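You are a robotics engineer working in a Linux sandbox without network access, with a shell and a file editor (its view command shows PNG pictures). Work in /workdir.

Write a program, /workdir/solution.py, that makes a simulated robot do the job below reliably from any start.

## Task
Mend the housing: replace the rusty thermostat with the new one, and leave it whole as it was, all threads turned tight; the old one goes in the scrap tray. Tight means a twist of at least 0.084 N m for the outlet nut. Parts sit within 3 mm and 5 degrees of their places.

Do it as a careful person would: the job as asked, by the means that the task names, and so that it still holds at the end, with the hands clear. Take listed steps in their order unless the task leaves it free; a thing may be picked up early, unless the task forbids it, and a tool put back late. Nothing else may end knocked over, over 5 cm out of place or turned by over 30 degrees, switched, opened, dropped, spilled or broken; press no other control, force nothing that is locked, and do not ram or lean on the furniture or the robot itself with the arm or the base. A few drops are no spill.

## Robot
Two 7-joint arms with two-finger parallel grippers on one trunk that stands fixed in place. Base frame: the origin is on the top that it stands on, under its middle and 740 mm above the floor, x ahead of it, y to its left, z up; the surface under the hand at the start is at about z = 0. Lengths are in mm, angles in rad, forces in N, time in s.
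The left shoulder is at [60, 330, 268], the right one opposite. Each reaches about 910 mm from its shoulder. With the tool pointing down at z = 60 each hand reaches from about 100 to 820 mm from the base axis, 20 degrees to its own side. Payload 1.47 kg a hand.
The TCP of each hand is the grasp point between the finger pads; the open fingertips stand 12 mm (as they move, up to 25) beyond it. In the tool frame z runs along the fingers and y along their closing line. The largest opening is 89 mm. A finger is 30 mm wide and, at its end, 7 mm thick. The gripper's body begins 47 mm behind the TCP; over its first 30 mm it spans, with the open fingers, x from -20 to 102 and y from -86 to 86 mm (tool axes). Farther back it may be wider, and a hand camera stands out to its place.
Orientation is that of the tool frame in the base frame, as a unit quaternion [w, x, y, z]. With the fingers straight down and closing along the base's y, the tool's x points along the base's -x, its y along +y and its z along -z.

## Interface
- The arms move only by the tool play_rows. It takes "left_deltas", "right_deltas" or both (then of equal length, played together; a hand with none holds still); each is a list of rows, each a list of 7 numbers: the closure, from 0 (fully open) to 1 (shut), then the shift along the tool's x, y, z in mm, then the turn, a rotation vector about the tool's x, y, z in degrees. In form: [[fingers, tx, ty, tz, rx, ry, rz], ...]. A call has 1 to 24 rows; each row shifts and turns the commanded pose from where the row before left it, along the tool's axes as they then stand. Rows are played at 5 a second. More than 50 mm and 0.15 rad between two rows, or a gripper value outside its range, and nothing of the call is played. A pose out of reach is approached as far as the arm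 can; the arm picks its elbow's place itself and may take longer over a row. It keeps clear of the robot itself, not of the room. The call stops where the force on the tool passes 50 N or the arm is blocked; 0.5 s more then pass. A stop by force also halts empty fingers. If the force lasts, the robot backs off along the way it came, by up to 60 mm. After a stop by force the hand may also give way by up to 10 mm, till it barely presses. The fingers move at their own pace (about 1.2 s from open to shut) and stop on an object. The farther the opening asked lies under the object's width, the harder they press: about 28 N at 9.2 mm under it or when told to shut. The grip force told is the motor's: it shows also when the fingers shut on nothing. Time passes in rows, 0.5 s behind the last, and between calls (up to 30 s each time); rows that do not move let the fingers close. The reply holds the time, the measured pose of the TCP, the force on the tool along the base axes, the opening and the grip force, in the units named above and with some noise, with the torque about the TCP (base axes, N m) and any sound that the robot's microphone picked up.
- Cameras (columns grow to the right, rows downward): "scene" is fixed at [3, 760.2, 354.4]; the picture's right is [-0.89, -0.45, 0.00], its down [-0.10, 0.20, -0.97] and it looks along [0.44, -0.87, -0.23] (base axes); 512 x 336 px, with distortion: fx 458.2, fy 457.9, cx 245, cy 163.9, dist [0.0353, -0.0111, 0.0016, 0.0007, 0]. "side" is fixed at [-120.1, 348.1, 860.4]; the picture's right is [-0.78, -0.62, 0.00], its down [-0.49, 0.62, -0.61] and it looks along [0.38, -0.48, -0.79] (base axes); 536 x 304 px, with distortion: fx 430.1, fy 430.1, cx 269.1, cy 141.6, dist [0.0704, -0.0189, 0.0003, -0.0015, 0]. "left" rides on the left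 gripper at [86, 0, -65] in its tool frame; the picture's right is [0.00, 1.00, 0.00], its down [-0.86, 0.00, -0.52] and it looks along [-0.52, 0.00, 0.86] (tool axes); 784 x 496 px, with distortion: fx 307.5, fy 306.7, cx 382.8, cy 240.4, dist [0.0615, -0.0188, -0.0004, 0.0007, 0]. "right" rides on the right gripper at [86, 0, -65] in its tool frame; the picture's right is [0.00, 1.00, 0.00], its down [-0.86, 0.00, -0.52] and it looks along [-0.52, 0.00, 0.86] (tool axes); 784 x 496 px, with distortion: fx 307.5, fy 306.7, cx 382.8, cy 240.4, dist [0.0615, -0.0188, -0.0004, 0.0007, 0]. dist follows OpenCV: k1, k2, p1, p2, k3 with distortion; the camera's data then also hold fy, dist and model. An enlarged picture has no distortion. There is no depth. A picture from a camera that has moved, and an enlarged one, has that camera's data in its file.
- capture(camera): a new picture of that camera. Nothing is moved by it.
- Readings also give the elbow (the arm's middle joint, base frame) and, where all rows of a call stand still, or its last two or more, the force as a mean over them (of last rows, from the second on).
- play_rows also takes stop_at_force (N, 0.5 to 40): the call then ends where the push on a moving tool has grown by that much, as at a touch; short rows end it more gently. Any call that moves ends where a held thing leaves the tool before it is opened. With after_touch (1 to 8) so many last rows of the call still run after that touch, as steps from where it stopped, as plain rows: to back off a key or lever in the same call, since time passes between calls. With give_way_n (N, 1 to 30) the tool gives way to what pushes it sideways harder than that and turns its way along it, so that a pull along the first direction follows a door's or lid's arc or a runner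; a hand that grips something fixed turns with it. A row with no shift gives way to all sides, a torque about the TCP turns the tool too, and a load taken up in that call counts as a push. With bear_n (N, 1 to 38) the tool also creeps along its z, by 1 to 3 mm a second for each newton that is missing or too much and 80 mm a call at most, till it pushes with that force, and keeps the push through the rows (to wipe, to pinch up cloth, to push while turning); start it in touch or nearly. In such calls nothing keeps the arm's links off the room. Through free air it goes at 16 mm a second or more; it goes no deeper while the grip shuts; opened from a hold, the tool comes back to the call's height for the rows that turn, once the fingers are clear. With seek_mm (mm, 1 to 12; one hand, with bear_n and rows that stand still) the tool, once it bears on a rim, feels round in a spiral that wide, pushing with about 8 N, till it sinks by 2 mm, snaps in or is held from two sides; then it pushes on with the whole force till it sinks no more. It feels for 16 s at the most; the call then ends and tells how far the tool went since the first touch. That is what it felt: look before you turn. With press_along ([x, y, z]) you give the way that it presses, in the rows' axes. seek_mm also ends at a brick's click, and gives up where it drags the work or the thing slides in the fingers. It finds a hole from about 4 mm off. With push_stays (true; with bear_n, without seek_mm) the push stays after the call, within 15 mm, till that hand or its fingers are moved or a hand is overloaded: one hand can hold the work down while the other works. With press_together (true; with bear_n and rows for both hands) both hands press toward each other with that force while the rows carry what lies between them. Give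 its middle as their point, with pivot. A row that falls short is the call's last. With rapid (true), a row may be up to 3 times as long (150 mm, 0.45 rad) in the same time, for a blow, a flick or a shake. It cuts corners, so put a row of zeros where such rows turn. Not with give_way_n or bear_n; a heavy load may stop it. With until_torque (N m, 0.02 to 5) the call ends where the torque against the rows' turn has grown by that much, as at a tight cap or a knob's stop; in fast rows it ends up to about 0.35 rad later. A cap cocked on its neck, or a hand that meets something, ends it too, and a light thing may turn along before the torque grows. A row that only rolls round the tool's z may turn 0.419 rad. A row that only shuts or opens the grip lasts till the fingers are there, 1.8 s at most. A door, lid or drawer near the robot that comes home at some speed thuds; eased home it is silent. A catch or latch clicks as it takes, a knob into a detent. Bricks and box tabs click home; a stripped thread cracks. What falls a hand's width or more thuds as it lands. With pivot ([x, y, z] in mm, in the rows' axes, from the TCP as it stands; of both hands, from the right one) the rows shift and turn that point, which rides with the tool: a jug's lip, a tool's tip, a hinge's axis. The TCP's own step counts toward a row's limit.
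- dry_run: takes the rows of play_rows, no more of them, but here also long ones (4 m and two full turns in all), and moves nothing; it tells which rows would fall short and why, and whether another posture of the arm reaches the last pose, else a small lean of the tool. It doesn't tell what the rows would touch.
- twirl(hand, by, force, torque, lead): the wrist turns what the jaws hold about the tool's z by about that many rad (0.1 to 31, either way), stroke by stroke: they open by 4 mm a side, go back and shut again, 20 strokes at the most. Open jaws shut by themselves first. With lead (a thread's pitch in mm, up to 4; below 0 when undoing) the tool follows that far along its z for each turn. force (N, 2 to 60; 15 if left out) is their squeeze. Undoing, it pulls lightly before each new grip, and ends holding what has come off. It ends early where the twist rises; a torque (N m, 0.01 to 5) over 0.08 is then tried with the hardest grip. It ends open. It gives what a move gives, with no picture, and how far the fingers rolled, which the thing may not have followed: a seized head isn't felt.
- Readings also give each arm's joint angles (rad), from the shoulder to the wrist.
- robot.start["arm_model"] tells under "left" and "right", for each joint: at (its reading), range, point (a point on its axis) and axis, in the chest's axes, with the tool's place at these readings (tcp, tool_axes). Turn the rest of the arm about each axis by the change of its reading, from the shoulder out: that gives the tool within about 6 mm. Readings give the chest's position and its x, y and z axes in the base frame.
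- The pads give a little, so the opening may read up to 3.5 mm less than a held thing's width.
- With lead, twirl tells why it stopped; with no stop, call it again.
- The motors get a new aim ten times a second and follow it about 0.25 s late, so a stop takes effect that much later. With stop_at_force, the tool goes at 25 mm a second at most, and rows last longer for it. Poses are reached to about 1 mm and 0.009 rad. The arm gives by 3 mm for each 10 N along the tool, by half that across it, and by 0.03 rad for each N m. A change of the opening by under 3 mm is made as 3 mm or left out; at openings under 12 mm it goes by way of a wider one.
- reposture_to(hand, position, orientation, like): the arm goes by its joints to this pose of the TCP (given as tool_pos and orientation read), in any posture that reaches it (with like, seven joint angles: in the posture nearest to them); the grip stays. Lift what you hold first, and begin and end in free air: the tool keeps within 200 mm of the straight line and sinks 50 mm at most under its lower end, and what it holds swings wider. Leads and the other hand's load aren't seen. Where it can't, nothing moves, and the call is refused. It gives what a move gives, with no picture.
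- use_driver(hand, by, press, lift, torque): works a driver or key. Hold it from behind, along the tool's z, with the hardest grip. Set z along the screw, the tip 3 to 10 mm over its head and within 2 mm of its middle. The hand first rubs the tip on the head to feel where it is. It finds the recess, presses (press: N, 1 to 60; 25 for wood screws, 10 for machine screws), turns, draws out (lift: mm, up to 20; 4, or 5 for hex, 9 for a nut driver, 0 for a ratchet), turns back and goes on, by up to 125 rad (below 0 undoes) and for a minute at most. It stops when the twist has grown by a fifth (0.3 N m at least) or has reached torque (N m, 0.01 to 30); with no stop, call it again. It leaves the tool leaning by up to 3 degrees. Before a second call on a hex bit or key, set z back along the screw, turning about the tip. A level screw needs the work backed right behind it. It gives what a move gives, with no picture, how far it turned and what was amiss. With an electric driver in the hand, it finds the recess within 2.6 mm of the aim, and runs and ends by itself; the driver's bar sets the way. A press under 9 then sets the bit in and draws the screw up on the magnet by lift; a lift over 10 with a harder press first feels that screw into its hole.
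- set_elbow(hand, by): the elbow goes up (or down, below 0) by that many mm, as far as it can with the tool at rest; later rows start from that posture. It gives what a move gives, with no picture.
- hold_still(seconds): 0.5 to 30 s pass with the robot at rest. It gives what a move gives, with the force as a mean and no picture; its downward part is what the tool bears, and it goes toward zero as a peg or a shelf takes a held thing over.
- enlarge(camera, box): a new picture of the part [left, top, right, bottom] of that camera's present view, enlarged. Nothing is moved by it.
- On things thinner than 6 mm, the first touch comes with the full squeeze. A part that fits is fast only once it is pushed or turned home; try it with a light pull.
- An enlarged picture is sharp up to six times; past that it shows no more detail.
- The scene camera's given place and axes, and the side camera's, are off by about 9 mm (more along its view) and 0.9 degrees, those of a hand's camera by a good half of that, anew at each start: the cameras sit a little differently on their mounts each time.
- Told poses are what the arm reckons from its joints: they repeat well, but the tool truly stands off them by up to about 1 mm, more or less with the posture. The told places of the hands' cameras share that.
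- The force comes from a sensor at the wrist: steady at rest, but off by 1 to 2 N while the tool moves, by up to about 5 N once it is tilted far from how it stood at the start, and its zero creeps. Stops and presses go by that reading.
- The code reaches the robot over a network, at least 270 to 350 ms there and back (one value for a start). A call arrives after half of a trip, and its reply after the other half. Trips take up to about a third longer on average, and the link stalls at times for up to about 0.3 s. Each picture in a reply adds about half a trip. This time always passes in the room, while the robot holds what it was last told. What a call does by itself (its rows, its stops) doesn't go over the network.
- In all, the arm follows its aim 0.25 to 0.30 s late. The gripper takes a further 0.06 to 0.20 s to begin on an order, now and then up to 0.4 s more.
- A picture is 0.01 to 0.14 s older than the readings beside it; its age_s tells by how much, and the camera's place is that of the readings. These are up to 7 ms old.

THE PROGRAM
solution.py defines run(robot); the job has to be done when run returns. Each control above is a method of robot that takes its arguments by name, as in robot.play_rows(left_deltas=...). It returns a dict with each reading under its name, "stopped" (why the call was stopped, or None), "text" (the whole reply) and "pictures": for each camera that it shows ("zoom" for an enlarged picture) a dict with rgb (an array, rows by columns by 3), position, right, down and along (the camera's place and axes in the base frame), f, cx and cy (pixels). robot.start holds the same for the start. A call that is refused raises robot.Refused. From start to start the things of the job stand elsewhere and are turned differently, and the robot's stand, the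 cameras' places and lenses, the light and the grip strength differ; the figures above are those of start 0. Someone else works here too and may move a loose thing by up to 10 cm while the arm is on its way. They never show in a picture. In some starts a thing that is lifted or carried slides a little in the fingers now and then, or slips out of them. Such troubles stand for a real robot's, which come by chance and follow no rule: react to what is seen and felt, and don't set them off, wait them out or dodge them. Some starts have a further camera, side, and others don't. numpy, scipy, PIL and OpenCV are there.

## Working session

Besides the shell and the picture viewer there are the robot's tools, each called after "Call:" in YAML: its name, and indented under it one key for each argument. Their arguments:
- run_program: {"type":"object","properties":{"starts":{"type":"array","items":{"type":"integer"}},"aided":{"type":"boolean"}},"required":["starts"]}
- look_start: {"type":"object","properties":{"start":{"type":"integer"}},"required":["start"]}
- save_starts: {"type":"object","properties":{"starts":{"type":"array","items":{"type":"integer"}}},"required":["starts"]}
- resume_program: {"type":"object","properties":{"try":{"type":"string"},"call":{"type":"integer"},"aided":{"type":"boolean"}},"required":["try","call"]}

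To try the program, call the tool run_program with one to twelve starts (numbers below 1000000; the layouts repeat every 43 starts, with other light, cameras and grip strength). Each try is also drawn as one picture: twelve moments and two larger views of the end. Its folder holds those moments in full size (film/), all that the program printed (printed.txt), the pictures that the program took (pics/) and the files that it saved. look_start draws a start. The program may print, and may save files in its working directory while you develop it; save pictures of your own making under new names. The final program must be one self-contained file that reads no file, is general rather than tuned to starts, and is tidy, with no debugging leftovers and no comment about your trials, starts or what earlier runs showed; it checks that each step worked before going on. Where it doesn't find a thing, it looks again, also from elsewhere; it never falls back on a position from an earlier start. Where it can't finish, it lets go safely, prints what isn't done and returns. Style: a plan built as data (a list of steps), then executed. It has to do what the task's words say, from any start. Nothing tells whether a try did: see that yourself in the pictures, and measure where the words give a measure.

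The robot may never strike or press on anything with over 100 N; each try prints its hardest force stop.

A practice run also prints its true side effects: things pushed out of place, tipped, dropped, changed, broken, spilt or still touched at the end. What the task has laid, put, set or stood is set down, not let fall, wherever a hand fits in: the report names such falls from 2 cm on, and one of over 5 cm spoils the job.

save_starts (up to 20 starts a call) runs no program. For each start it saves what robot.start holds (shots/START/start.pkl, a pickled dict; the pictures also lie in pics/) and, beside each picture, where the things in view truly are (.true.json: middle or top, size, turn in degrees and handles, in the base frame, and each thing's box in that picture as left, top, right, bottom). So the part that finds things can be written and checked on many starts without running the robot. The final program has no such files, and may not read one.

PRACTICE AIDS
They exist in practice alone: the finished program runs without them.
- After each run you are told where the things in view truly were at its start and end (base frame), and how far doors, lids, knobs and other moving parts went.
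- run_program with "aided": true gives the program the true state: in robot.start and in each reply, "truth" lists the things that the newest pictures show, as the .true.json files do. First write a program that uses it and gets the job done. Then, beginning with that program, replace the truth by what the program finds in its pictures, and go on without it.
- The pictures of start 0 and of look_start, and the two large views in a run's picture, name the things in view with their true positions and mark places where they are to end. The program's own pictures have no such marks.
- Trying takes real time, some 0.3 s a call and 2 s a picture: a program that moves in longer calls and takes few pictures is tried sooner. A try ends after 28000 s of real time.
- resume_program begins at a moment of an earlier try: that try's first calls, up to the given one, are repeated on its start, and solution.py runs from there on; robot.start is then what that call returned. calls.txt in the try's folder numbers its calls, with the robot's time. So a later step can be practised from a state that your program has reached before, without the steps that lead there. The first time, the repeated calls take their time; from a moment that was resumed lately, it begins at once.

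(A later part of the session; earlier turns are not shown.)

```bash
cd /workdir && ls && wc -l src/*.py && cat mk.sh && cat src/00_head.py src/10_solids.py
```

```text
D.json
D2.json
__pycache__
dims.py
dv.py
ed.py
eng.py
exp1.py
exph.py
lc.sh
lg.sh
lib0.py
lib1.py
mk.sh
mont.py
pics
runs
shots
solution.py
src
start0
summ.py
t1.py
t10.py
t11.py
t12.py
t13.py
t14.py
t15.py
t2.py
t3.py
t4.py
t5.py
t6.py
t7.py
t8.py
t9.py
tm.py
tools.py
tr.py
x1.py
x2.py
   83 src/00_head.py
  198 src/10_solids.py
  209 src/20_view.py
   96 src/25_parts.py
  179 src/30_arm.py
  664 src/40_job.py
  100 src/90_debug.py
 1529 total
# usage: sh mk.sh [final | 'python lines']
cat src/00_head.py src/10_solids.py src/20_view.py src/25_parts.py src/30_arm.py src/40_job.py > eng.py
if [ "$1" = final ]; then cp eng.py solution.py; else cat eng.py src/90_debug.py > solution.py; printf '%s\n' "$1" >> solution.py; fi
python3 -c "import solution"
"""Replace the rusty thermostat of the housing with the new one.

One arm does the job with its hand camera. Parts are found by their colours and
then measured by fitting the edges of simple solid models to the pictures.
Lengths are in mm, angles in degrees, and a pose is a 4 x 4 matrix.
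"""
import dataclasses
import functools
import math

import cv2
import numpy as np
from scipy.optimize import least_squares
from scipy.spatial.transform import Rotation


# ---------------------------------------------------------------- poses

def pose_of(position=(0, 0, 0), turn=(0, 0, 0)):
    """The pose with this position and rotation vector."""
    pose = np.eye(4)
    pose[:3, :3] = Rotation.from_rotvec(turn, degrees=True).as_matrix()
    pose[:3, 3] = position
    return pose


def upright(x, y, z, yaw=0.0):
    return pose_of((x, y, z), (0, 0, yaw))


def pointing_down(position, yaw, pitch=0.0):
    """A tool pose; at yaw 0 the camera is on the -x side, and pitch leans the fingers to it."""
    return upright(*position, yaw) @ pose_of(turn=(0, 180 + pitch, 0))


def shifted(pose, dx=0.0, dy=0.0, dz=0.0):
    return pose_of((dx, dy, dz)) @ pose


def nudged(pose, step):
    """The pose shifted by step[:3] and turned about its own origin by step[3:], in base axes."""
    moved = pose_of(turn=step[3:6]) @ pose
    moved[:3, 3] = pose[:3, 3] + step[:3]
    return moved


def inverse(pose):
    return np.linalg.inv(pose)


def apply(pose, points):
    return np.asarray(points, float) @ pose[:3, :3].T + pose[:3, 3]


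def turn_of(pose):
    return Rotation.from_matrix(pose[:3, :3]).as_rotvec(degrees=True)


def yaw_of(pose):
    return math.degrees(math.atan2(-pose[0, 1], pose[1, 1]))


def tilt_of(pose):
    return math.degrees(math.acos(np.clip(pose[2, 2], -1, 1)))


def wrap(angle, period=360.0):
    return (angle + period / 2) % period - period / 2


def length(vector):
    return float(np.linalg.norm(vector))


def unit(vectors):
    return vectors / (np.linalg.norm(vectors, axis=-1, keepdims=True) + 1e-12)


def apart(a, b):
    """The level distance between two poses."""
    return length(a[:2, 3] - b[:2, 3])


# ---------------------------------------------------------------- models of the parts

STUD = 49.0
STUD_TOP = 98.5
FALLEN_TILT = 64.0
FALLEN_RIM = (0, 0, 24.8)
FALLEN = pose_of(FALLEN_RIM, (0, FALLEN_TILT, 0)) @ pose_of((0, 0, -25.4))


def ring(z, *circles, sides=40):
    """The outline at height z that is drawn tight round circles (x, y, radius)."""
    angles = (np.arange(sides) + 0.5) * 2 * math.pi / sides
    ways = np.c_[np.cos(angles), np.sin(angles)]
    circles = np.array(circles, float)
    outer = circles[np.argmax(ways @ circles[:, :2].T + circles[:, 2], axis=1)]
    radii = outer[:, 2:] / math.cos(math.pi / sides)
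    return np.c_[outer[:, :2] + radii * ways, np.full(sides, float(z))]


def oblong(z, x0, x1, y0, y1, radius=0.0):
    corners = [(x, y, radius) for x in (x0 + radius, x1 - radius) for y in (y0 + radius, y1 - radius)]
    if radius:
        return ring(z, *corners, sides=24)
    return np.array([(x1, y1, z), (x0, y1, z), (x0, y0, z), (x1, y0, z)], float)


def edge_points(starts, ends, faces_a, faces_b, sharp):
    """Rows of point, direction, the two faces' normals and sharpness, about 2 mm apart."""
    counts = np.maximum(1, np.round(np.linalg.norm(ends - starts, axis=1) / 2.03)).astype(int)
    index = np.repeat(np.arange(len(starts)), counts)
    share = np.concatenate([(np.arange(n) + 0.5) / n for n in counts])[:, None]
    way = (ends - starts)[index]
    sharp = np.broadcast_to(sharp, len(starts))
    return np.c_[starts[index] + share * way, unit(way), faces_a[index], faces_b[index], sharp[index]]


class Model:
    """Convex solids that hide one another, their edges, and patches of colour."""

    def __init__(self, solids=(), edges=None, patches=()):
        self.solids = list(solids)
        self.edges = np.zeros((0, 13)) if edges is None else edges
        self.patches = list(patches)

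    def __add__(self, other):
        return Model(self.solids + other.solids, np.r_[self.edges, other.edges], self.patches + other.patches)

    def at(self, pose):
        turn, edges = pose[:3, :3], self.edges.copy()
        edges[:, :12] = (edges[:, :12].reshape(-1, 3) @ turn.T).reshape(-1, 12)
        edges[:, :3] += pose[:3, 3]
        back = inverse(pose)
        return Model([planes @ back for planes in self.solids], edges,
                     [(colour, apply(pose, points)) for colour, points in self.patches])

    def blind(self):
        """The same solids as a mere screen."""
        return Model(self.solids)

    def hides(self, points, eye):
        hidden = np.zeros(len(points), bool)
        for planes in self.solids:
            height = points @ planes[:, :3].T + planes[:, 3] + 0.1
            rate = (eye - points) @ planes[:, :3].T + 1e-9
            crossing = -height / rate
            enters = np.where(rate < 0, crossing, 0).max(axis=1)
            leaves = np.where(rate > 0, crossing, 1).min(axis=1)
            hidden |= np.maximum(enters, 0) < np.minimum(leaves, 1)
        return hidden

    def outline(self, eye):
        """The edge rows that are seen from a place."""
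        sight = unit(eye - self.edges[:, :3])
        a = (self.edges[:, 6:9] * sight).sum(axis=1) > 0
        b = (self.edges[:, 9:12] * sight).sum(axis=1) > 0
        sharp = self.edges[:, 12]
        edges = self.edges[((a != b) & (sharp >= 0)) | (a & b & (sharp > 0))]
        return edges[~self.hides(edges[:, :3], eye)]


def solid(low, high, rims=(0, 1)):
    """The body between two rings; a rim shows always (1), as an outline only (0) or never (-1)."""
    after = lambda rows: np.roll(rows, -1, axis=0)
    sides = unit(np.cross(after(high) - low, high - after(low)))
    caps = [sign * unit(np.cross(r - r.mean(axis=0), after(r) - r).sum(axis=0))
            for sign, r in ((-1, low), (1, high))]
    normals = np.r_[sides, caps]
    planes = np.c_[normals, -(normals @ np.r_[low, high].T).max(axis=1)]
    edges = [edge_points(r, after(r), sides, np.tile(cap, (len(r), 1)), rim)
             for r, cap, rim in zip((low, high), caps, rims)]
    corner = (sides * after(sides)).sum(axis=1) < 0.7
    edges.append(edge_points(after(low), after(high), sides, after(sides), corner))
    return Model([planes], np.concatenate(edges))


def prism(outline, top, rims=(0, 1)):
    return solid(outline, np.c_[outline[:, :2], np.full(len(outline), float(top))], rims)


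def hole(outline):
    """A line on a face that looks up."""
    up = np.tile([0.0, 0.0, 1.0], (len(outline), 1))
    return Model(edges=edge_points(outline, np.roll(outline, -1, axis=0), up, up, 1))


def patch(colour, *points):
    return Model(patches=[(colour, np.concatenate([np.atleast_2d(p) for p in points]).astype(float))])


def total(models):
    return sum(models, Model())


def dots(z, radius, x=0.0, y=0.0, count=8):
    return ring(z, (x, y, radius), sides=count)


def flange(z):
    return ring(z, (0, 0, 35.9), (-STUD, 0, 11.9), (STUD, 0, 11.9), sides=64)


def stud_model():
    shank = prism(dots(62, 3.8, count=16), 97, (0, 0))
    return shank + solid(dots(97, 3.8, count=16), dots(STUD_TOP, 3, count=16), (-1, 1))


def housing_model():
    """Origin on the table between the studs, x along them, y away from the blue sensor."""
    corners = [(x, y) for x in (-1, 1) for y in (-1, 1)]
    return (prism(oblong(0, -70, 70, -50, 50, 14.5), 11, (-1, 1))
            + total(hole(dots(11, 4.25, 56 * x, 36 * y, 16)) for x, y in corners)
            + prism(dots(11, 32.8, count=40), 50, (-1, -1))
            + prism(flange(50), 62) + hole(dots(62, 27.5, count=40))
            + total(stud_model().at(upright(x, 0, 0)) for x in (-STUD, STUD))
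            + prism(dots(30, 7.2, count=20), 57.3).at(pose_of((0, 0, 28), (90, 0, 0)))
            + patch("metal", [(a * x, b * y, 11) for x, y in corners for a, b in ((64, 22), (42, 44))])
            + patch("table", [(a * x, b * y, 0) for x, y in corners for a, b in ((88, 30), (82, 60), (45, 68))]))


def gasket_model():
    return (prism(flange(0), 3) + hole(dots(3, 22.5, count=32))
            + prism(oblong(0, -12, 12, -60, -20, 5.4), 3, (-1, 1))
            + patch("green", oblong(3, -7, 7, -55, -43)))


def gasket_alone():
    return (patch("green", dots(3, 29)) + total(patch("green", [(x * 38, 0, 3), (x * 56, 0, 3)]) for x in (-1, 1))
            + patch("table", dots(0, 14, count=4)) + patch("table", [(0, 44, 0), (0, 54, 0), (-23, -48, 0), (23, -48, 0)]))


def outlet_model():
    section = lambda radius: dots(0, radius, count=32)
    bend = [pose_of((0, 15, 34), (-angle, 0, 0)) @ pose_of((0, -15, 0)) for angle in np.linspace(0, 81.8, 6)]
    path = [pose_of((0, 0, 30.5))] + bend + [bend[-1] @ pose_of((0, 0, 47.7))]
    boss = prism(dots(8, 10.4, count=28), 19.3) + hole(dots(19.3, 4.6, count=20))
    return (prism(flange(0), 8) + total(boss.at(upright(x, 0, 0)) for x in (-STUD, STUD))
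            + prism(dots(8, 28.2, count=40), 18.3, (0, 0))
            + solid(dots(18.3, 28.2, count=40), dots(30.5, 15.8, count=40), (-1, -1))
            + total(solid(apply(a, section(15.8)), apply(b, section(15.8)), (-1, -1))
                    for a, b in zip(path, path[1:]))
            + prism(section(16.9), 5, (0, 0)).at(path[-1])
            + patch("metal", [(x, y, 50 + y / 7) for x in (-8, 8) for y in (10, 25, 40, 55)])
            + patch("metal", [(x * a, y, z) for x in (-1, 1)
                              for a, y, z in ((55, 0, 15), (34, 8, 8), (34, -8, 8), (20, -15, 15))]))


def outlet_alone():
    return patch("table", [(x * a, y, 8) for x in (-1, 1) for a, y in ((72, 0), (48, -38), (18, -52), (48, 40))])


def nut_model():
    return (prism(dots(0, 8.3, count=24), 0.8, (-1, 1)) + prism(dots(0.8, 6.5, count=6), 10.3)
            + hole(dots(10.3, 4.1, count=16)))


def thermostat_model():
    return (prism(dots(24.3, 27, count=60), 26.5) + prism(dots(0, 16, count=24), 24.3).blind()
            + solid(dots(26.5, 18.6, count=40), dots(30.5, 16, count=40), (1, 1))
            + solid(oblong(26.5, -19, 19, -6, 6), oblong(42.2, -13, 13, -6, 6), (-1, 1)))


def fallen_model():
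    """A thermostat that rests on its rim and its foot; its bridge points to x and may be turned any way."""
    return (prism(dots(24.3, 27, count=60), 26.5) + prism(dots(0, 14.3, count=32), 2)
            + prism(dots(2, 14, count=16), 38).blind()).at(FALLEN)


def tray_model():
    return (solid(oblong(0, -73, 73, -73, 73, 11), oblong(27, -75, 75, -75, 75, 11))
            + patch("brass", oblong(15, -60, 60, -60, 60), dots(15, 55))
            + patch("table", oblong(15, -92, 92, -50, 50), oblong(15, -50, 50, -92, 92)))


def blob(colour, z, inner, outer):
    """Patches for a lump of one colour that stands alone on the table."""
    return patch(colour, dots(z, inner), dots(z, inner / 2, count=4)) + patch("table", dots(z, outer, count=12))
```

```bash
cd /workdir && cat src/20_view.py src/25_parts.py
```

```text
# ---------------------------------------------------------------- pictures

def colour_classes(rgb):
    """For each kind of surface, which pixels have its colour; the table's blue sets the balance."""
    red, green, blue = np.log(cv2.GaussianBlur(rgb, (0, 0), 0.8) + 6).transpose(2, 0, 1)
    warm, leafy, light = red - blue, green - (red + blue) / 2, (red + green + blue) / 3
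    lit = light[::4, ::4] > np.percentile(light[::4, ::4], 45)
    bluest = lit & (warm[::4, ::4] <= np.percentile(warm[::4, ::4][lit], 35))
    warm, leafy, light = (a - np.median(a[::4, ::4][bluest]) for a in (warm, leafy, light))
    brass = ((warm > 0.8) & (leafy > 0.1)) | ((warm > 0.5) & (leafy > 0.06) & (light > 0.55))
    glare = rgb.max(axis=2) > 238
    rust = (warm > 0.65) & (leafy < 0.08) & ~brass
    return {"table": (warm < 0.31) & (np.abs(leafy) < 0.12) & (light > -1.4) & (light < 0.55),
            "metal": ((warm > 0.3) & (warm < 0.65) & (np.abs(leafy) < 0.1)) | glare,
            "green": (warm < 0.6) & (leafy > 0.15),
            "brass": brass | glare,
            "rust": rust,
            "low": brass | rust}


class View:
    """A picture with its camera's pose and the things that stand in its way."""

    def __init__(self, picture, pose, screen, tool=None):
        self.pose, self.screen, self.tool = pose, screen, tool
        self.focal = np.array([picture["f"], picture.get("fy", picture["f"])])
        self.centre = np.array([picture["cx"], picture["cy"]])
        self.dist = np.array(picture.get("dist", np.zeros(5)), float)
        self.rgb = np.asarray(picture["rgb"])
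        self.size = np.array(self.rgb.shape[1::-1])
        smooth = cv2.GaussianBlur(self.rgb.astype(np.float32), (0, 0), 0.6)
        self.tone = np.log(smooth + 25)
        self.colours = colour_classes(smooth)

    @property
    def eye(self):
        return self.pose[:3, 3]

    def project(self, points, pose=None):
        """Pixel places; points outside the field of view go far off the picture."""
        pose = self.pose if pose is None else pose
        local = (points - pose[:3, 3]) @ pose[:3, :3]
        depth = np.maximum(local[:, 2], 1e-3)
        x, y = local[:, 0] / depth, local[:, 1] / depth
        k1, k2, p1, p2, _ = self.dist
        r = np.minimum(x * x + y * y, 3.0)
        gain = 1 + k1 * r + k2 * r * r
        x, y = np.clip(x, -9, 9), np.clip(y, -9, 9)
        bent = np.c_[x * gain + 2 * p1 * x * y + p2 * (r + 2 * x * x),
                     y * gain + 2 * p2 * x * y + p1 * (r + 2 * y * y)]
        return bent * self.focal + self.centre

    def inside(self, pixels, margin=2):
        return ((pixels > margin) & (pixels < self.size - 1 - margin)).all(axis=1)

    def has(self, colour, points, unseen=0.0):
        """1 where a point's pixel has the colour and 0 where not."""
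        pixels = self.project(points)
        shown = self.inside(pixels)
        columns, rows = np.round(pixels[shown]).astype(int).T
        found = np.full(len(points), unseen, np.float32)
        found[shown] = np.where(self.covered[rows, columns], unseen, self.colours[colour][rows, columns])
        return found

    def covered(self):
        """The pixels that the hand and its load take up."""
        columns, rows = np.meshgrid(*(np.arange(4, n, 8) for n in self.size))
        pixels = np.c_[columns.ravel(), rows.ravel()].astype(float)
        flat = cv2.undistortPoints(((pixels - self.centre) / self.focal)[:, None], np.eye(3), self.dist)[:, 0]
        far = apply(self.pose, np.c_[flat, np.ones(len(flat))] * 1000)
        mask = self.screen.hides(far, self.eye).reshape(rows.shape).astype(np.uint8)
        return cv2.resize(mask, tuple(self.size), interpolation=cv2.INTER_NEAREST) > 0

    def contrast(self, pixels, normals, reach):
        """How strongly the colour changes across each line, every half pixel within reach."""
        offsets = np.arange(-reach - 0.5, reach + 0.6, 0.5)
        across = pixels[:, None] + offsets[:, None] * normals[:, None]
        along = (normals[:, ::-1] * (1, -1))[:, None]
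        tone = sum(cv2.remap(self.tone, (across + k * along).astype(np.float32), None, cv2.INTER_LINEAR,
                             borderMode=cv2.BORDER_REPLICATE) for k in (-1, 0, 1)) / 3
        change = tone[:, 2:] - tone[:, :-2]
        grey = change.mean(axis=2)
        return np.sqrt(grey ** 2 + 3 * ((change - grey[..., None]) ** 2).sum(axis=2))


class Lines:
    """The edges of a model that a view should show, and the contrast found across them."""

    def __init__(self, view, model, pose, reach, screen):
        edges = model.outline(apply(inverse(pose), view.eye))
        points, ways = apply(pose, edges[:, :3]), edges[:, 3:6] @ pose[:3, :3].T
        pixels = view.project(points)
        along = view.project(points + 0.1 * ways) - pixels
        shown = view.inside(pixels, 4) & (np.linalg.norm(along, axis=1) > 0.02)
        shown[shown] = ~(view.screen + screen).hides(points[shown], view.eye)
        self.view, self.reach, self.origin = view, reach, pose[:3, 3]
        self.points, self.pixels = points[shown], pixels[shown]
        self.normals = unit(along[shown])[:, ::-1] * (1, -1)
        self.contrast = (view.contrast(self.pixels, self.normals, reach) if shown.any()
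                         else np.zeros((0, int(4 * reach + 1))))

    def slopes(self):
        """Pixels across each line for a shift by 1 mm and a turn by 1 degree about each axis."""
        moves = [*np.eye(3), *(np.cross(axis, self.points - self.origin) * math.pi / 180 for axis in np.eye(3))]
        return np.stack([((self.view.project(self.points + 0.1 * move) - self.pixels) * self.normals).sum(axis=1)
                         for move in moves], axis=1) * 10

    def matches(self):
        """For each line, the offset of the likeliest edge in the picture and how clear it is."""
        c = self.contrast
        offsets = np.arange(1, c.shape[1] - 1) * 0.5 - self.reach
        before, middle, after = c[:, :-2], c[:, 1:-1], c[:, 2:]
        peaks = np.where((middle >= before) & (middle > after), middle, 0)
        best = np.argmax(np.sqrt(peaks) * np.exp(-(offsets / self.reach) ** 2), axis=1)
        pick = lambda table: table[np.arange(len(best)), best]
        bend = np.minimum(pick(before) - 2 * pick(middle) + pick(after), -1e-6)
        fine = np.clip(0.25 * (pick(before) - pick(after)) / bend, -0.25, 0.25)
        return offsets[best] + fine, np.clip((pick(peaks) - 0.02) / 0.06, 0, 1)


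def robust_step(slopes, offsets, clarity, spread, drift):
    """The least-squares step that brings lines onto their edges, held by a prior."""
    step = np.zeros(slopes.shape[1])
    for scale in (2.0, 1.2, 0.8, 0.6):
        weights = clarity / (1 + ((offsets - slopes @ step) / scale) ** 2) ** 2
        prior = 1 / np.maximum(spread, 1e-4) ** 2
        step = np.linalg.solve(slopes.T @ (slopes * weights[:, None]) + np.diag(prior),
                               slopes.T @ (weights * offsets) - prior * drift)
    return step


def best_step(lines, spread):
    """The step within the spread that lays the lines on the most contrast."""
    slopes = np.concatenate([l.slopes() for l in lines])
    contrast = np.minimum(np.concatenate([l.contrast for l in lines]), 0.12).astype(np.float32)
    reach, rows = lines[0].reach, np.arange(len(slopes))[:, None]
    random, step = np.random.default_rng(0), np.zeros(6)
    for share in (1.0, 0.5, 0.25, 0.12):
        blur = cv2.GaussianBlur(contrast, (31, 1), 0.5 + 0.5 * share * reach)
        blur[:, [0, -1]] = contrast.mean()
        trials = np.r_[[step], step + share * spread * random.normal(size=(500, 6))]
        columns = np.clip(np.round(2 * (slopes @ trials.T + reach)), 0, 4 * reach).astype(int)
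        step = trials[np.argmax(blur[rows, columns].sum(axis=0))]
    return step


def fit(model, pose, views, spread, screen=Model(), reaches=(14, 6, 3, 2, 2)):
    """Refine a pose on the model's edges. Returns it and the share of the edges that were found.

    spread tells how far off the pose may be: mm along and degrees about the base axes."""
    spread, drift, support = np.array(spread, float), np.zeros(6), 0.0
    for reach in reaches:
        lines = [Lines(view, model, pose, reach, screen) for view in views]
        if sum(len(l.points) for l in lines) < 15:
            return pose, 0.0
        if reach > 4:
            step = best_step(lines, spread * reach / reaches[0])
        else:
            slopes = np.concatenate([l.slopes() for l in lines])
            offsets, clarity = np.concatenate([l.matches() for l in lines], axis=1)
            step = robust_step(slopes, offsets, clarity, spread, drift)
            support = float(np.mean(clarity * np.clip(1.6 - np.abs(offsets - slopes @ step), 0, 1)))
        pose, drift = nudged(pose, step), drift + step
    return pose, support


def likely_places(view, model, around, radius, yaws, cell, count=3):
    """The upright poses near a place at which the picture best shows the model's colours."""
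    margin = int(max(np.abs(points[:, :2]).max() for _, points in model.patches) * 1.5 / cell) + 1
    side = 2 * int(radius / cell) + 1
    steps = (np.arange(side + 2 * margin) - side // 2 - margin) * cell
    xs, ys = np.meshgrid(around[0] + steps, around[1] + steps, indexing="ij")

    @functools.cache
    def layer(colour, z):
        found = view.has(colour, np.c_[xs.ravel(), ys.ravel(), np.full(xs.size, z)], unseen=0.3)
        return cv2.GaussianBlur(found.reshape(xs.shape), (0, 0), 0.6)

    def agreement(colour, points):
        cells = np.round(points[:, :2] / cell).astype(int) + margin
        return sum(layer(colour, 6.0 * round(z / 6))[i:i + side, j:j + side]
                   for (i, j), z in zip(cells, points[:, 2])) / len(points)

    best, best_yaw = np.zeros((side, side)), np.zeros((side, side))
    for yaw in yaws:
        turn = upright(0, 0, 0, yaw)
        score = math.prod(0.1 + agreement(colour, apply(turn, points)) for colour, points in model.patches)
        best_yaw[score > best] = yaw
        best = np.maximum(best, score)
    places = []
    for _ in range(count):
        i, j = np.unravel_index(np.argmax(best), best.shape)
        if best[i, j] < 0.55 ** len(model.patches):
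            break
        places.append(upright(xs[i + margin, 0], ys[0, j + margin], 0, best_yaw[i, j]))
        best[max(0, i - 5):i + 6, max(0, j - 5):j + 6] = 0
    return places


def fingers(opening):
    """The room that the fingers take up, in tool axes."""
    tip = 26 - max(0.0, opening - 30) ** 2 / 300
    inner = opening / 2 - 0.5
    finger = (solid(oblong(-12, -17, 18, inner, inner + 19), oblong(tip, -16, 16, inner, inner + 9))
              + solid(oblong(-47, -20, 22, inner, inner + 52), oblong(-12, -17, 20, inner, inner + 21)))
    return (finger + finger.at(upright(0, 0, 0, 180))).blind()


# ---------------------------------------------------------------- the parts

@dataclasses.dataclass(frozen=True, eq=False)
class Part:
    """A thing of the job. Its grasp is a tool pose in its own axes, its seat a pose in the housing's."""
    name: str
    model: Model
    alone: Model = Model()          # colours that show only where it stands alone on the table
    period: float = 360.0           # it looks the same when turned by this much
    round: bool = False             # its colours don't tell how it is turned
    radius: float = 70.0            # the room it takes on the table
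    seat: np.ndarray = None
    grasp: np.ndarray = None
    width: float = 0.0              # between the shut jaws
    opening: float = 0.0            # of the jaws on the way to it
    hover: float = 45.0             # the height over the grasp at which the fingers are clear of it
    entry: float = 0.0              # the height over its seat at which it first meets the housing
    fallen: "Part" = None           # the same thing when it lies on its side


def nut(name, x):
    return Part(name, nut_model(), blob("brass", 5, 5, 16), period=60, round=True, radius=25,
                seat=upright(x, 0, 85), grasp=pointing_down((0, 0, 26.5), 90), width=13, opening=24, hover=25, entry=13.5)


def thermostat(name, colour):
    fallen = Part("fallen " + name, fallen_model(), blob(colour, 24, 12, 42), round=True, width=54, opening=72)
    return Part(name, thermostat_model(), blob(colour, 24, 17, 40), period=180, round=True, radius=45, fallen=fallen,
                seat=upright(0, 0, 35), grasp=pointing_down((0, 0, 56.3), 0), width=12, opening=30, entry=3)


HOUSING = Part("housing", housing_model())
TRAY = Part("scrap tray", tray_model(), period=90)
NUTS = (nut("first nut", -STUD), nut("second nut", STUD))
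OUTLET = Part("outlet", outlet_model(), outlet_alone(), seat=upright(0, 0, 65),
              grasp=pointing_down((0, 8, 61), 90), width=32, opening=52, entry=33.5)
GASKET = Part("gasket", gasket_model(), gasket_alone(), radius=65, seat=upright(0, 0, 62),
              grasp=pointing_down((0, -51, 22), -90), width=24, opening=33, entry=36.5)
RUSTY = thermostat("rusty thermostat", "rust")
NEW = thermostat("new thermostat", "brass")


def colour_share(view, model, pose):
    """How well the least fitting patch of a model shows its colour."""
    if not view.inside(view.project(pose[None, :3, 3]), 15)[0]:
        return 0.0
    return min(float(view.has(colour, apply(pose, points)).mean()) for colour, points in model.patches)


def recognise(view, part, model, around, radius, screen=Model(), slack=1.0, taken=()):
    """The upright pose near a place where a part shows best, and how well (0 if nowhere).

    taken lists poses of things that look alike, each with the distance to keep from it."""
    yaws = [0] if part.round else np.arange(0, part.period, 7.5)
    best = None, 0.0
    for place in likely_places(view, model, around, radius, yaws, 2.5 if part.radius < 30 else 4):
        if any(apart(place, other) < near for other, near in taken):
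            continue
        turns = np.arange(0, part.period, 20) if part.round else [0]
        spread = (3 + 2 * slack, 3 + 2 * slack, 2 * slack, 0.2, 0.2, 6)
        rough = [fit(model, place @ upright(0, 0, 0, turn), [view], spread, screen, (14, 6, 3)) for turn in turns]
        pose, _ = max(rough, key=lambda result: result[1])
        pose, support = fit(model, pose, [view], (1, 1, slack, 0.2, 0.2, 3), screen, (5, 3, 2, 2))
        score = support * min(1.0, colour_share(view, model, pose) / 0.45)
        if score > best[1]:
            best = pose, score
    return best


class TableMap:
    """Where pictures have shown the bare table, and where at most something low stands on it."""
    CELL, CORNER, SHAPE = 5.0, np.array([-100.0, -600.0]), (220, 240)

    def __init__(self):
        self.cells = self.CORNER + self.CELL * np.moveaxis(np.indices(self.SHAPE), 0, -1)
        self.bare, self.low = np.zeros(self.SHAPE, bool), np.zeros(self.SHAPE, bool)

    def add(self, view):
        points = np.c_[self.cells.reshape(-1, 2), np.zeros(self.bare.size)]
        near = np.linalg.norm(points - view.eye, axis=1) < 2 * view.eye[2]
        self.bare |= (near & (view.has("table", points) > 0)).reshape(self.SHAPE)
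        self.low |= (near & (view.has("low", points) > 0)).reshape(self.SHAPE)

    def distance(self, place):
        return np.linalg.norm(self.cells - place[:2], axis=2)

    def room(self, free):
        """For each cell, the distance to the nearest one that isn't free; specks don't count."""
        free = cv2.morphologyEx(np.pad(free, 3).astype(np.uint8), cv2.MORPH_CLOSE, np.ones((3, 3), np.uint8))
        return self.CELL * cv2.distanceTransform(free, cv2.DIST_L2, 5)[3:-3, 3:-3]

    def at(self, table, places):
        index = np.clip(np.round((places - self.CORNER) / self.CELL).astype(int), 0, np.array(self.SHAPE) - 1)
        return table[index[..., 0], index[..., 1]]
```

```bash
cd /workdir && cat src/30_arm.py
```

```text
# ---------------------------------------------------------------- the arm

FULL_OPENING = 88.8
CAMERA = pose_of((86.2, 0, -64.0), (0, -31.13, 0)) @ upright(0, 0, 0, 90)
TRAVEL_HEIGHT = 205.0
FELT_HEIGHT = 160.0
EASY_ROLL = 135.0
FINGERTIP = 25.0        # beyond the TCP
HAND = np.array([(88, 0, -68, 25), (0, -50, -40, 20), (0, 50, -40, 20), (0, 0, -100, 42), (0, 0, -190, 60)],
                float)  # balls that fill the camera, the fingers' links and the wrist, in tool axes


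class Setback(Exception):
    """Something went otherwise than planned; the step may be tried again."""


class Arm:
    """One arm: it keeps the commanded pose, and how far the tool truly stands off it."""

    def __init__(self, robot, side):
        self.robot, self.side = robot, side
        self.sign = 1 if side == "left" else -1
        self.readings = dict(robot.start)
        joint = robot.start["arm_model"][side]["point"][1]
        self.shoulder = np.add(robot.start["chest position"], np.array(joint) @ robot.start["chest axes"])
        self.command = self.told()
        self.error = np.zeros(6)
        self.opening = self.width
        self.mount = np.eye(4)

    def call(self, control, **arguments):
        try:
            reply = getattr(self.robot, control)(**arguments)
        except self.robot.Refused as refusal:
            raise Setback(f"{control} was refused: {refusal}") from refusal
        self.readings.update(reply)
        return reply

    def reading(self, name):
        return self.readings[f"{self.side}_{name}"]

    def told(self):
        w, x, y, z = self.reading("orientation")
        return pose_of(self.reading("tool_pos"), Rotation.from_quat([x, y, z, w]).as_rotvec(degrees=True))

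    @property
    def width(self):
        return float(self.reading("gripper_width"))

    @property
    def pose(self):
        return nudged(self.command, self.error)

    def easy_yaw(self, position):
        """The tool's yaw at a place with the last joint in the middle of its range."""
        x, y = np.subtract(position[:2], self.shoulder[:2])
        return math.degrees(math.atan2(y, x)) + 180

    def roll(self, pose):
        """About how far the last joint is turned from its middle at a tool pose."""
        return wrap(yaw_of(pose) - self.easy_yaw(pose[:3, 3]))

    def reaches(self, pose):
        wrist = apply(pose, (0, 0, -225)) - self.shoulder
        return length(wrist) < 706 and length(wrist[:2]) > 140

    def row(self, shift=(0, 0, 0), turn=(0, 0, 0)):
        closure = float(np.clip(1 - self.opening / FULL_OPENING, 0, 1))
        return [closure] + [round(float(value), 1) for value in (*shift, *turn)]

    def rows_through(self, goals, step):
        """Rows from the commanded pose through the goals that keep the last joint off its stops."""
        rows, now = [], self.command
        joint = self.sign * math.degrees(self.reading("joint angles")[6])
        for goal in goals:
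            start, goal = now, nudged(goal, -self.error)
            sweep = wrap(yaw_of(goal) - yaw_of(start))
            joint += sweep - wrap(self.easy_yaw(goal[:3, 3]) - self.easy_yaw(start[:3, 3]))
            sweep, joint = sweep + wrap(joint) - joint, wrap(joint)
            lean = turn_of(upright(0, 0, 0, -sweep) @ goal @ inverse(start))
            way = goal[:3, 3] - start[:3, 3]
            count = math.ceil(max(length(way) / step, math.hypot(sweep, length(lean)) / 8.2, 1))
            for share in np.arange(1, count + 1) / count:
                between = nudged(nudged(start, [*way * share, *lean * share]), [0, 0, 0, 0, 0, sweep * share])
                change = inverse(now) @ between
                rows.append(self.row(change[:3, 3], turn_of(change)))
                now = now @ pose_of(rows[-1][1:4], rows[-1][4:])
        return rows

    def play(self, rows, **options):
        """Play rows. Returns why they were stopped, or None."""
        for first in range(0, len(rows), 24):
            batch, before = rows[first:first + 24], self.told()
            reply = self.call("play_rows", **{self.side + "_deltas": batch}, **options)
            end = functools.reduce(lambda pose, row: pose @ pose_of(row[1:4], row[4:]), batch, self.command)
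            if reply["stopped"]:
                self.catch_up(before, end)
                return reply["stopped"]
            self.command = end
        return None

    def catch_up(self, before, end):
        """Work out where the commanded pose was left by a call that stopped short of its end."""
        told, way = self.told(), unit(end[:3, 3] - self.command[:3, 3])
        guess = shifted(self.command, *way * (way @ (told[:3, 3] - before[:3, 3])))
        if length(turn_of(inverse(self.command) @ end)) > 3:
            guess = nudged(guess, [0, 0, 0, 0, 0, yaw_of(told) - yaw_of(guess)])
        astray = length(guess[:3, 3] - told[:3, 3]) > 3 or length(turn_of(inverse(guess) @ told)) > 2
        self.command = told if astray else guess

    def move(self, *goals, step=45.0):
        """Go through free air."""
        stopped = self.play(self.rows_through(goals, step))
        if stopped:
            raise Setback(f"the {self.side} arm was stopped: {stopped}")
        if length(self.told()[:3, 3] - self.command[:3, 3]) > 8:
            self.command = self.told()
            raise Setback(f"the {self.side} arm fell short of its goal")

    def raised(self, pose, height):
        """A pose raised to a height, or as far as the arm reaches."""
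        poses = [shifted(pose, dz=dz) for dz in np.linspace(max(height - pose[2, 3], 0), 0, 16)]
        return next(filter(self.reaches, poses), pose)

    def travel(self, goal, height=TRAVEL_HEIGHT):
        """Go up, over and down to a pose; near the table the last stretch is felt."""
        way = [self.pose, goal]
        if apart(*way) < 4 and length(turn_of(inverse(way[0]) @ goal)) < 10:
            way = []
        else:
            near, far = sorted(way, key=lambda pose: self.raised(pose, height)[2, 3], reverse=True)
            if self.raised(far, height)[2, 3] < height - 1:
                way.insert(1, shifted(far, *(near[:2, 3] - far[:2, 3]) / 2))
        low = goal[2, 3] < FELT_HEIGHT
        self.move(*(self.raised(pose, height) for pose in way), self.raised(goal, min(FELT_HEIGHT, goal[2, 3] + 50)))
        self.raise_elbow()
        if low and self.feel(goal, 12, step=10):
            raise Setback(f"the {self.side} hand met something on its way down")

    def feel(self, goal, force=4.0, step=4.0):
        """Go slowly to a pose. Returns whether something was met on the way."""
        return self.play(self.rows_through([goal], step), stop_at_force=force) is not None

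    def seek(self):
        """Feel round for the way on, with what is held bearing on a rim."""
        self.play([self.row()] * 2, bear_n=6, seek_mm=3)
        self.command = self.told()

    def grip(self, opening):
        self.opening = opening
        self.play([self.row()])

    def wait(self, seconds):
        self.call("hold_still", seconds=seconds)

    def raise_elbow(self):
        """Bring the elbow back over the line from shoulder to wrist, and unwind the arm if need be."""
        x, y = unit((apply(self.command, (0, 0, -150)) - self.shoulder)[:2])
        if abs(np.subtract(self.reading("elbow"), self.shoulder) @ (-y, x, 0)) > 45:
            self.call("set_elbow", hand=self.side, by=150)
        joints = self.reading("joint angles")
        if abs(joints[2]) > 1.4 and self.command[2, 3] > TRAVEL_HEIGHT - 5:
            like = [-self.sign * math.atan2(y, x), 0.2, 0, joints[3], 0, joints[5],
                    self.sign * math.radians(self.roll(self.command))]
            self.call("reposture_to", hand=self.side, position=self.reading("tool_pos"),
                      orientation=self.reading("orientation"), like=like)
            self.command = self.told()

    def look(self, free=True):
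        """A picture of the hand camera. In free air its place also tells where the tool stands."""
        picture = self.call("capture", camera=self.side)["pictures"][self.side]
        axes = Rotation.from_matrix(np.c_[picture["right"], picture["down"], picture["along"]])
        told = pose_of(picture["position"], axes.as_rotvec(degrees=True))
        tool = told @ inverse(CAMERA)
        if free:
            self.error = np.r_[tool[:3, 3] - self.command[:3, 3], turn_of(tool @ inverse(self.command))]
        return View(picture, told @ self.mount, fingers(self.width).at(tool), tool)
```

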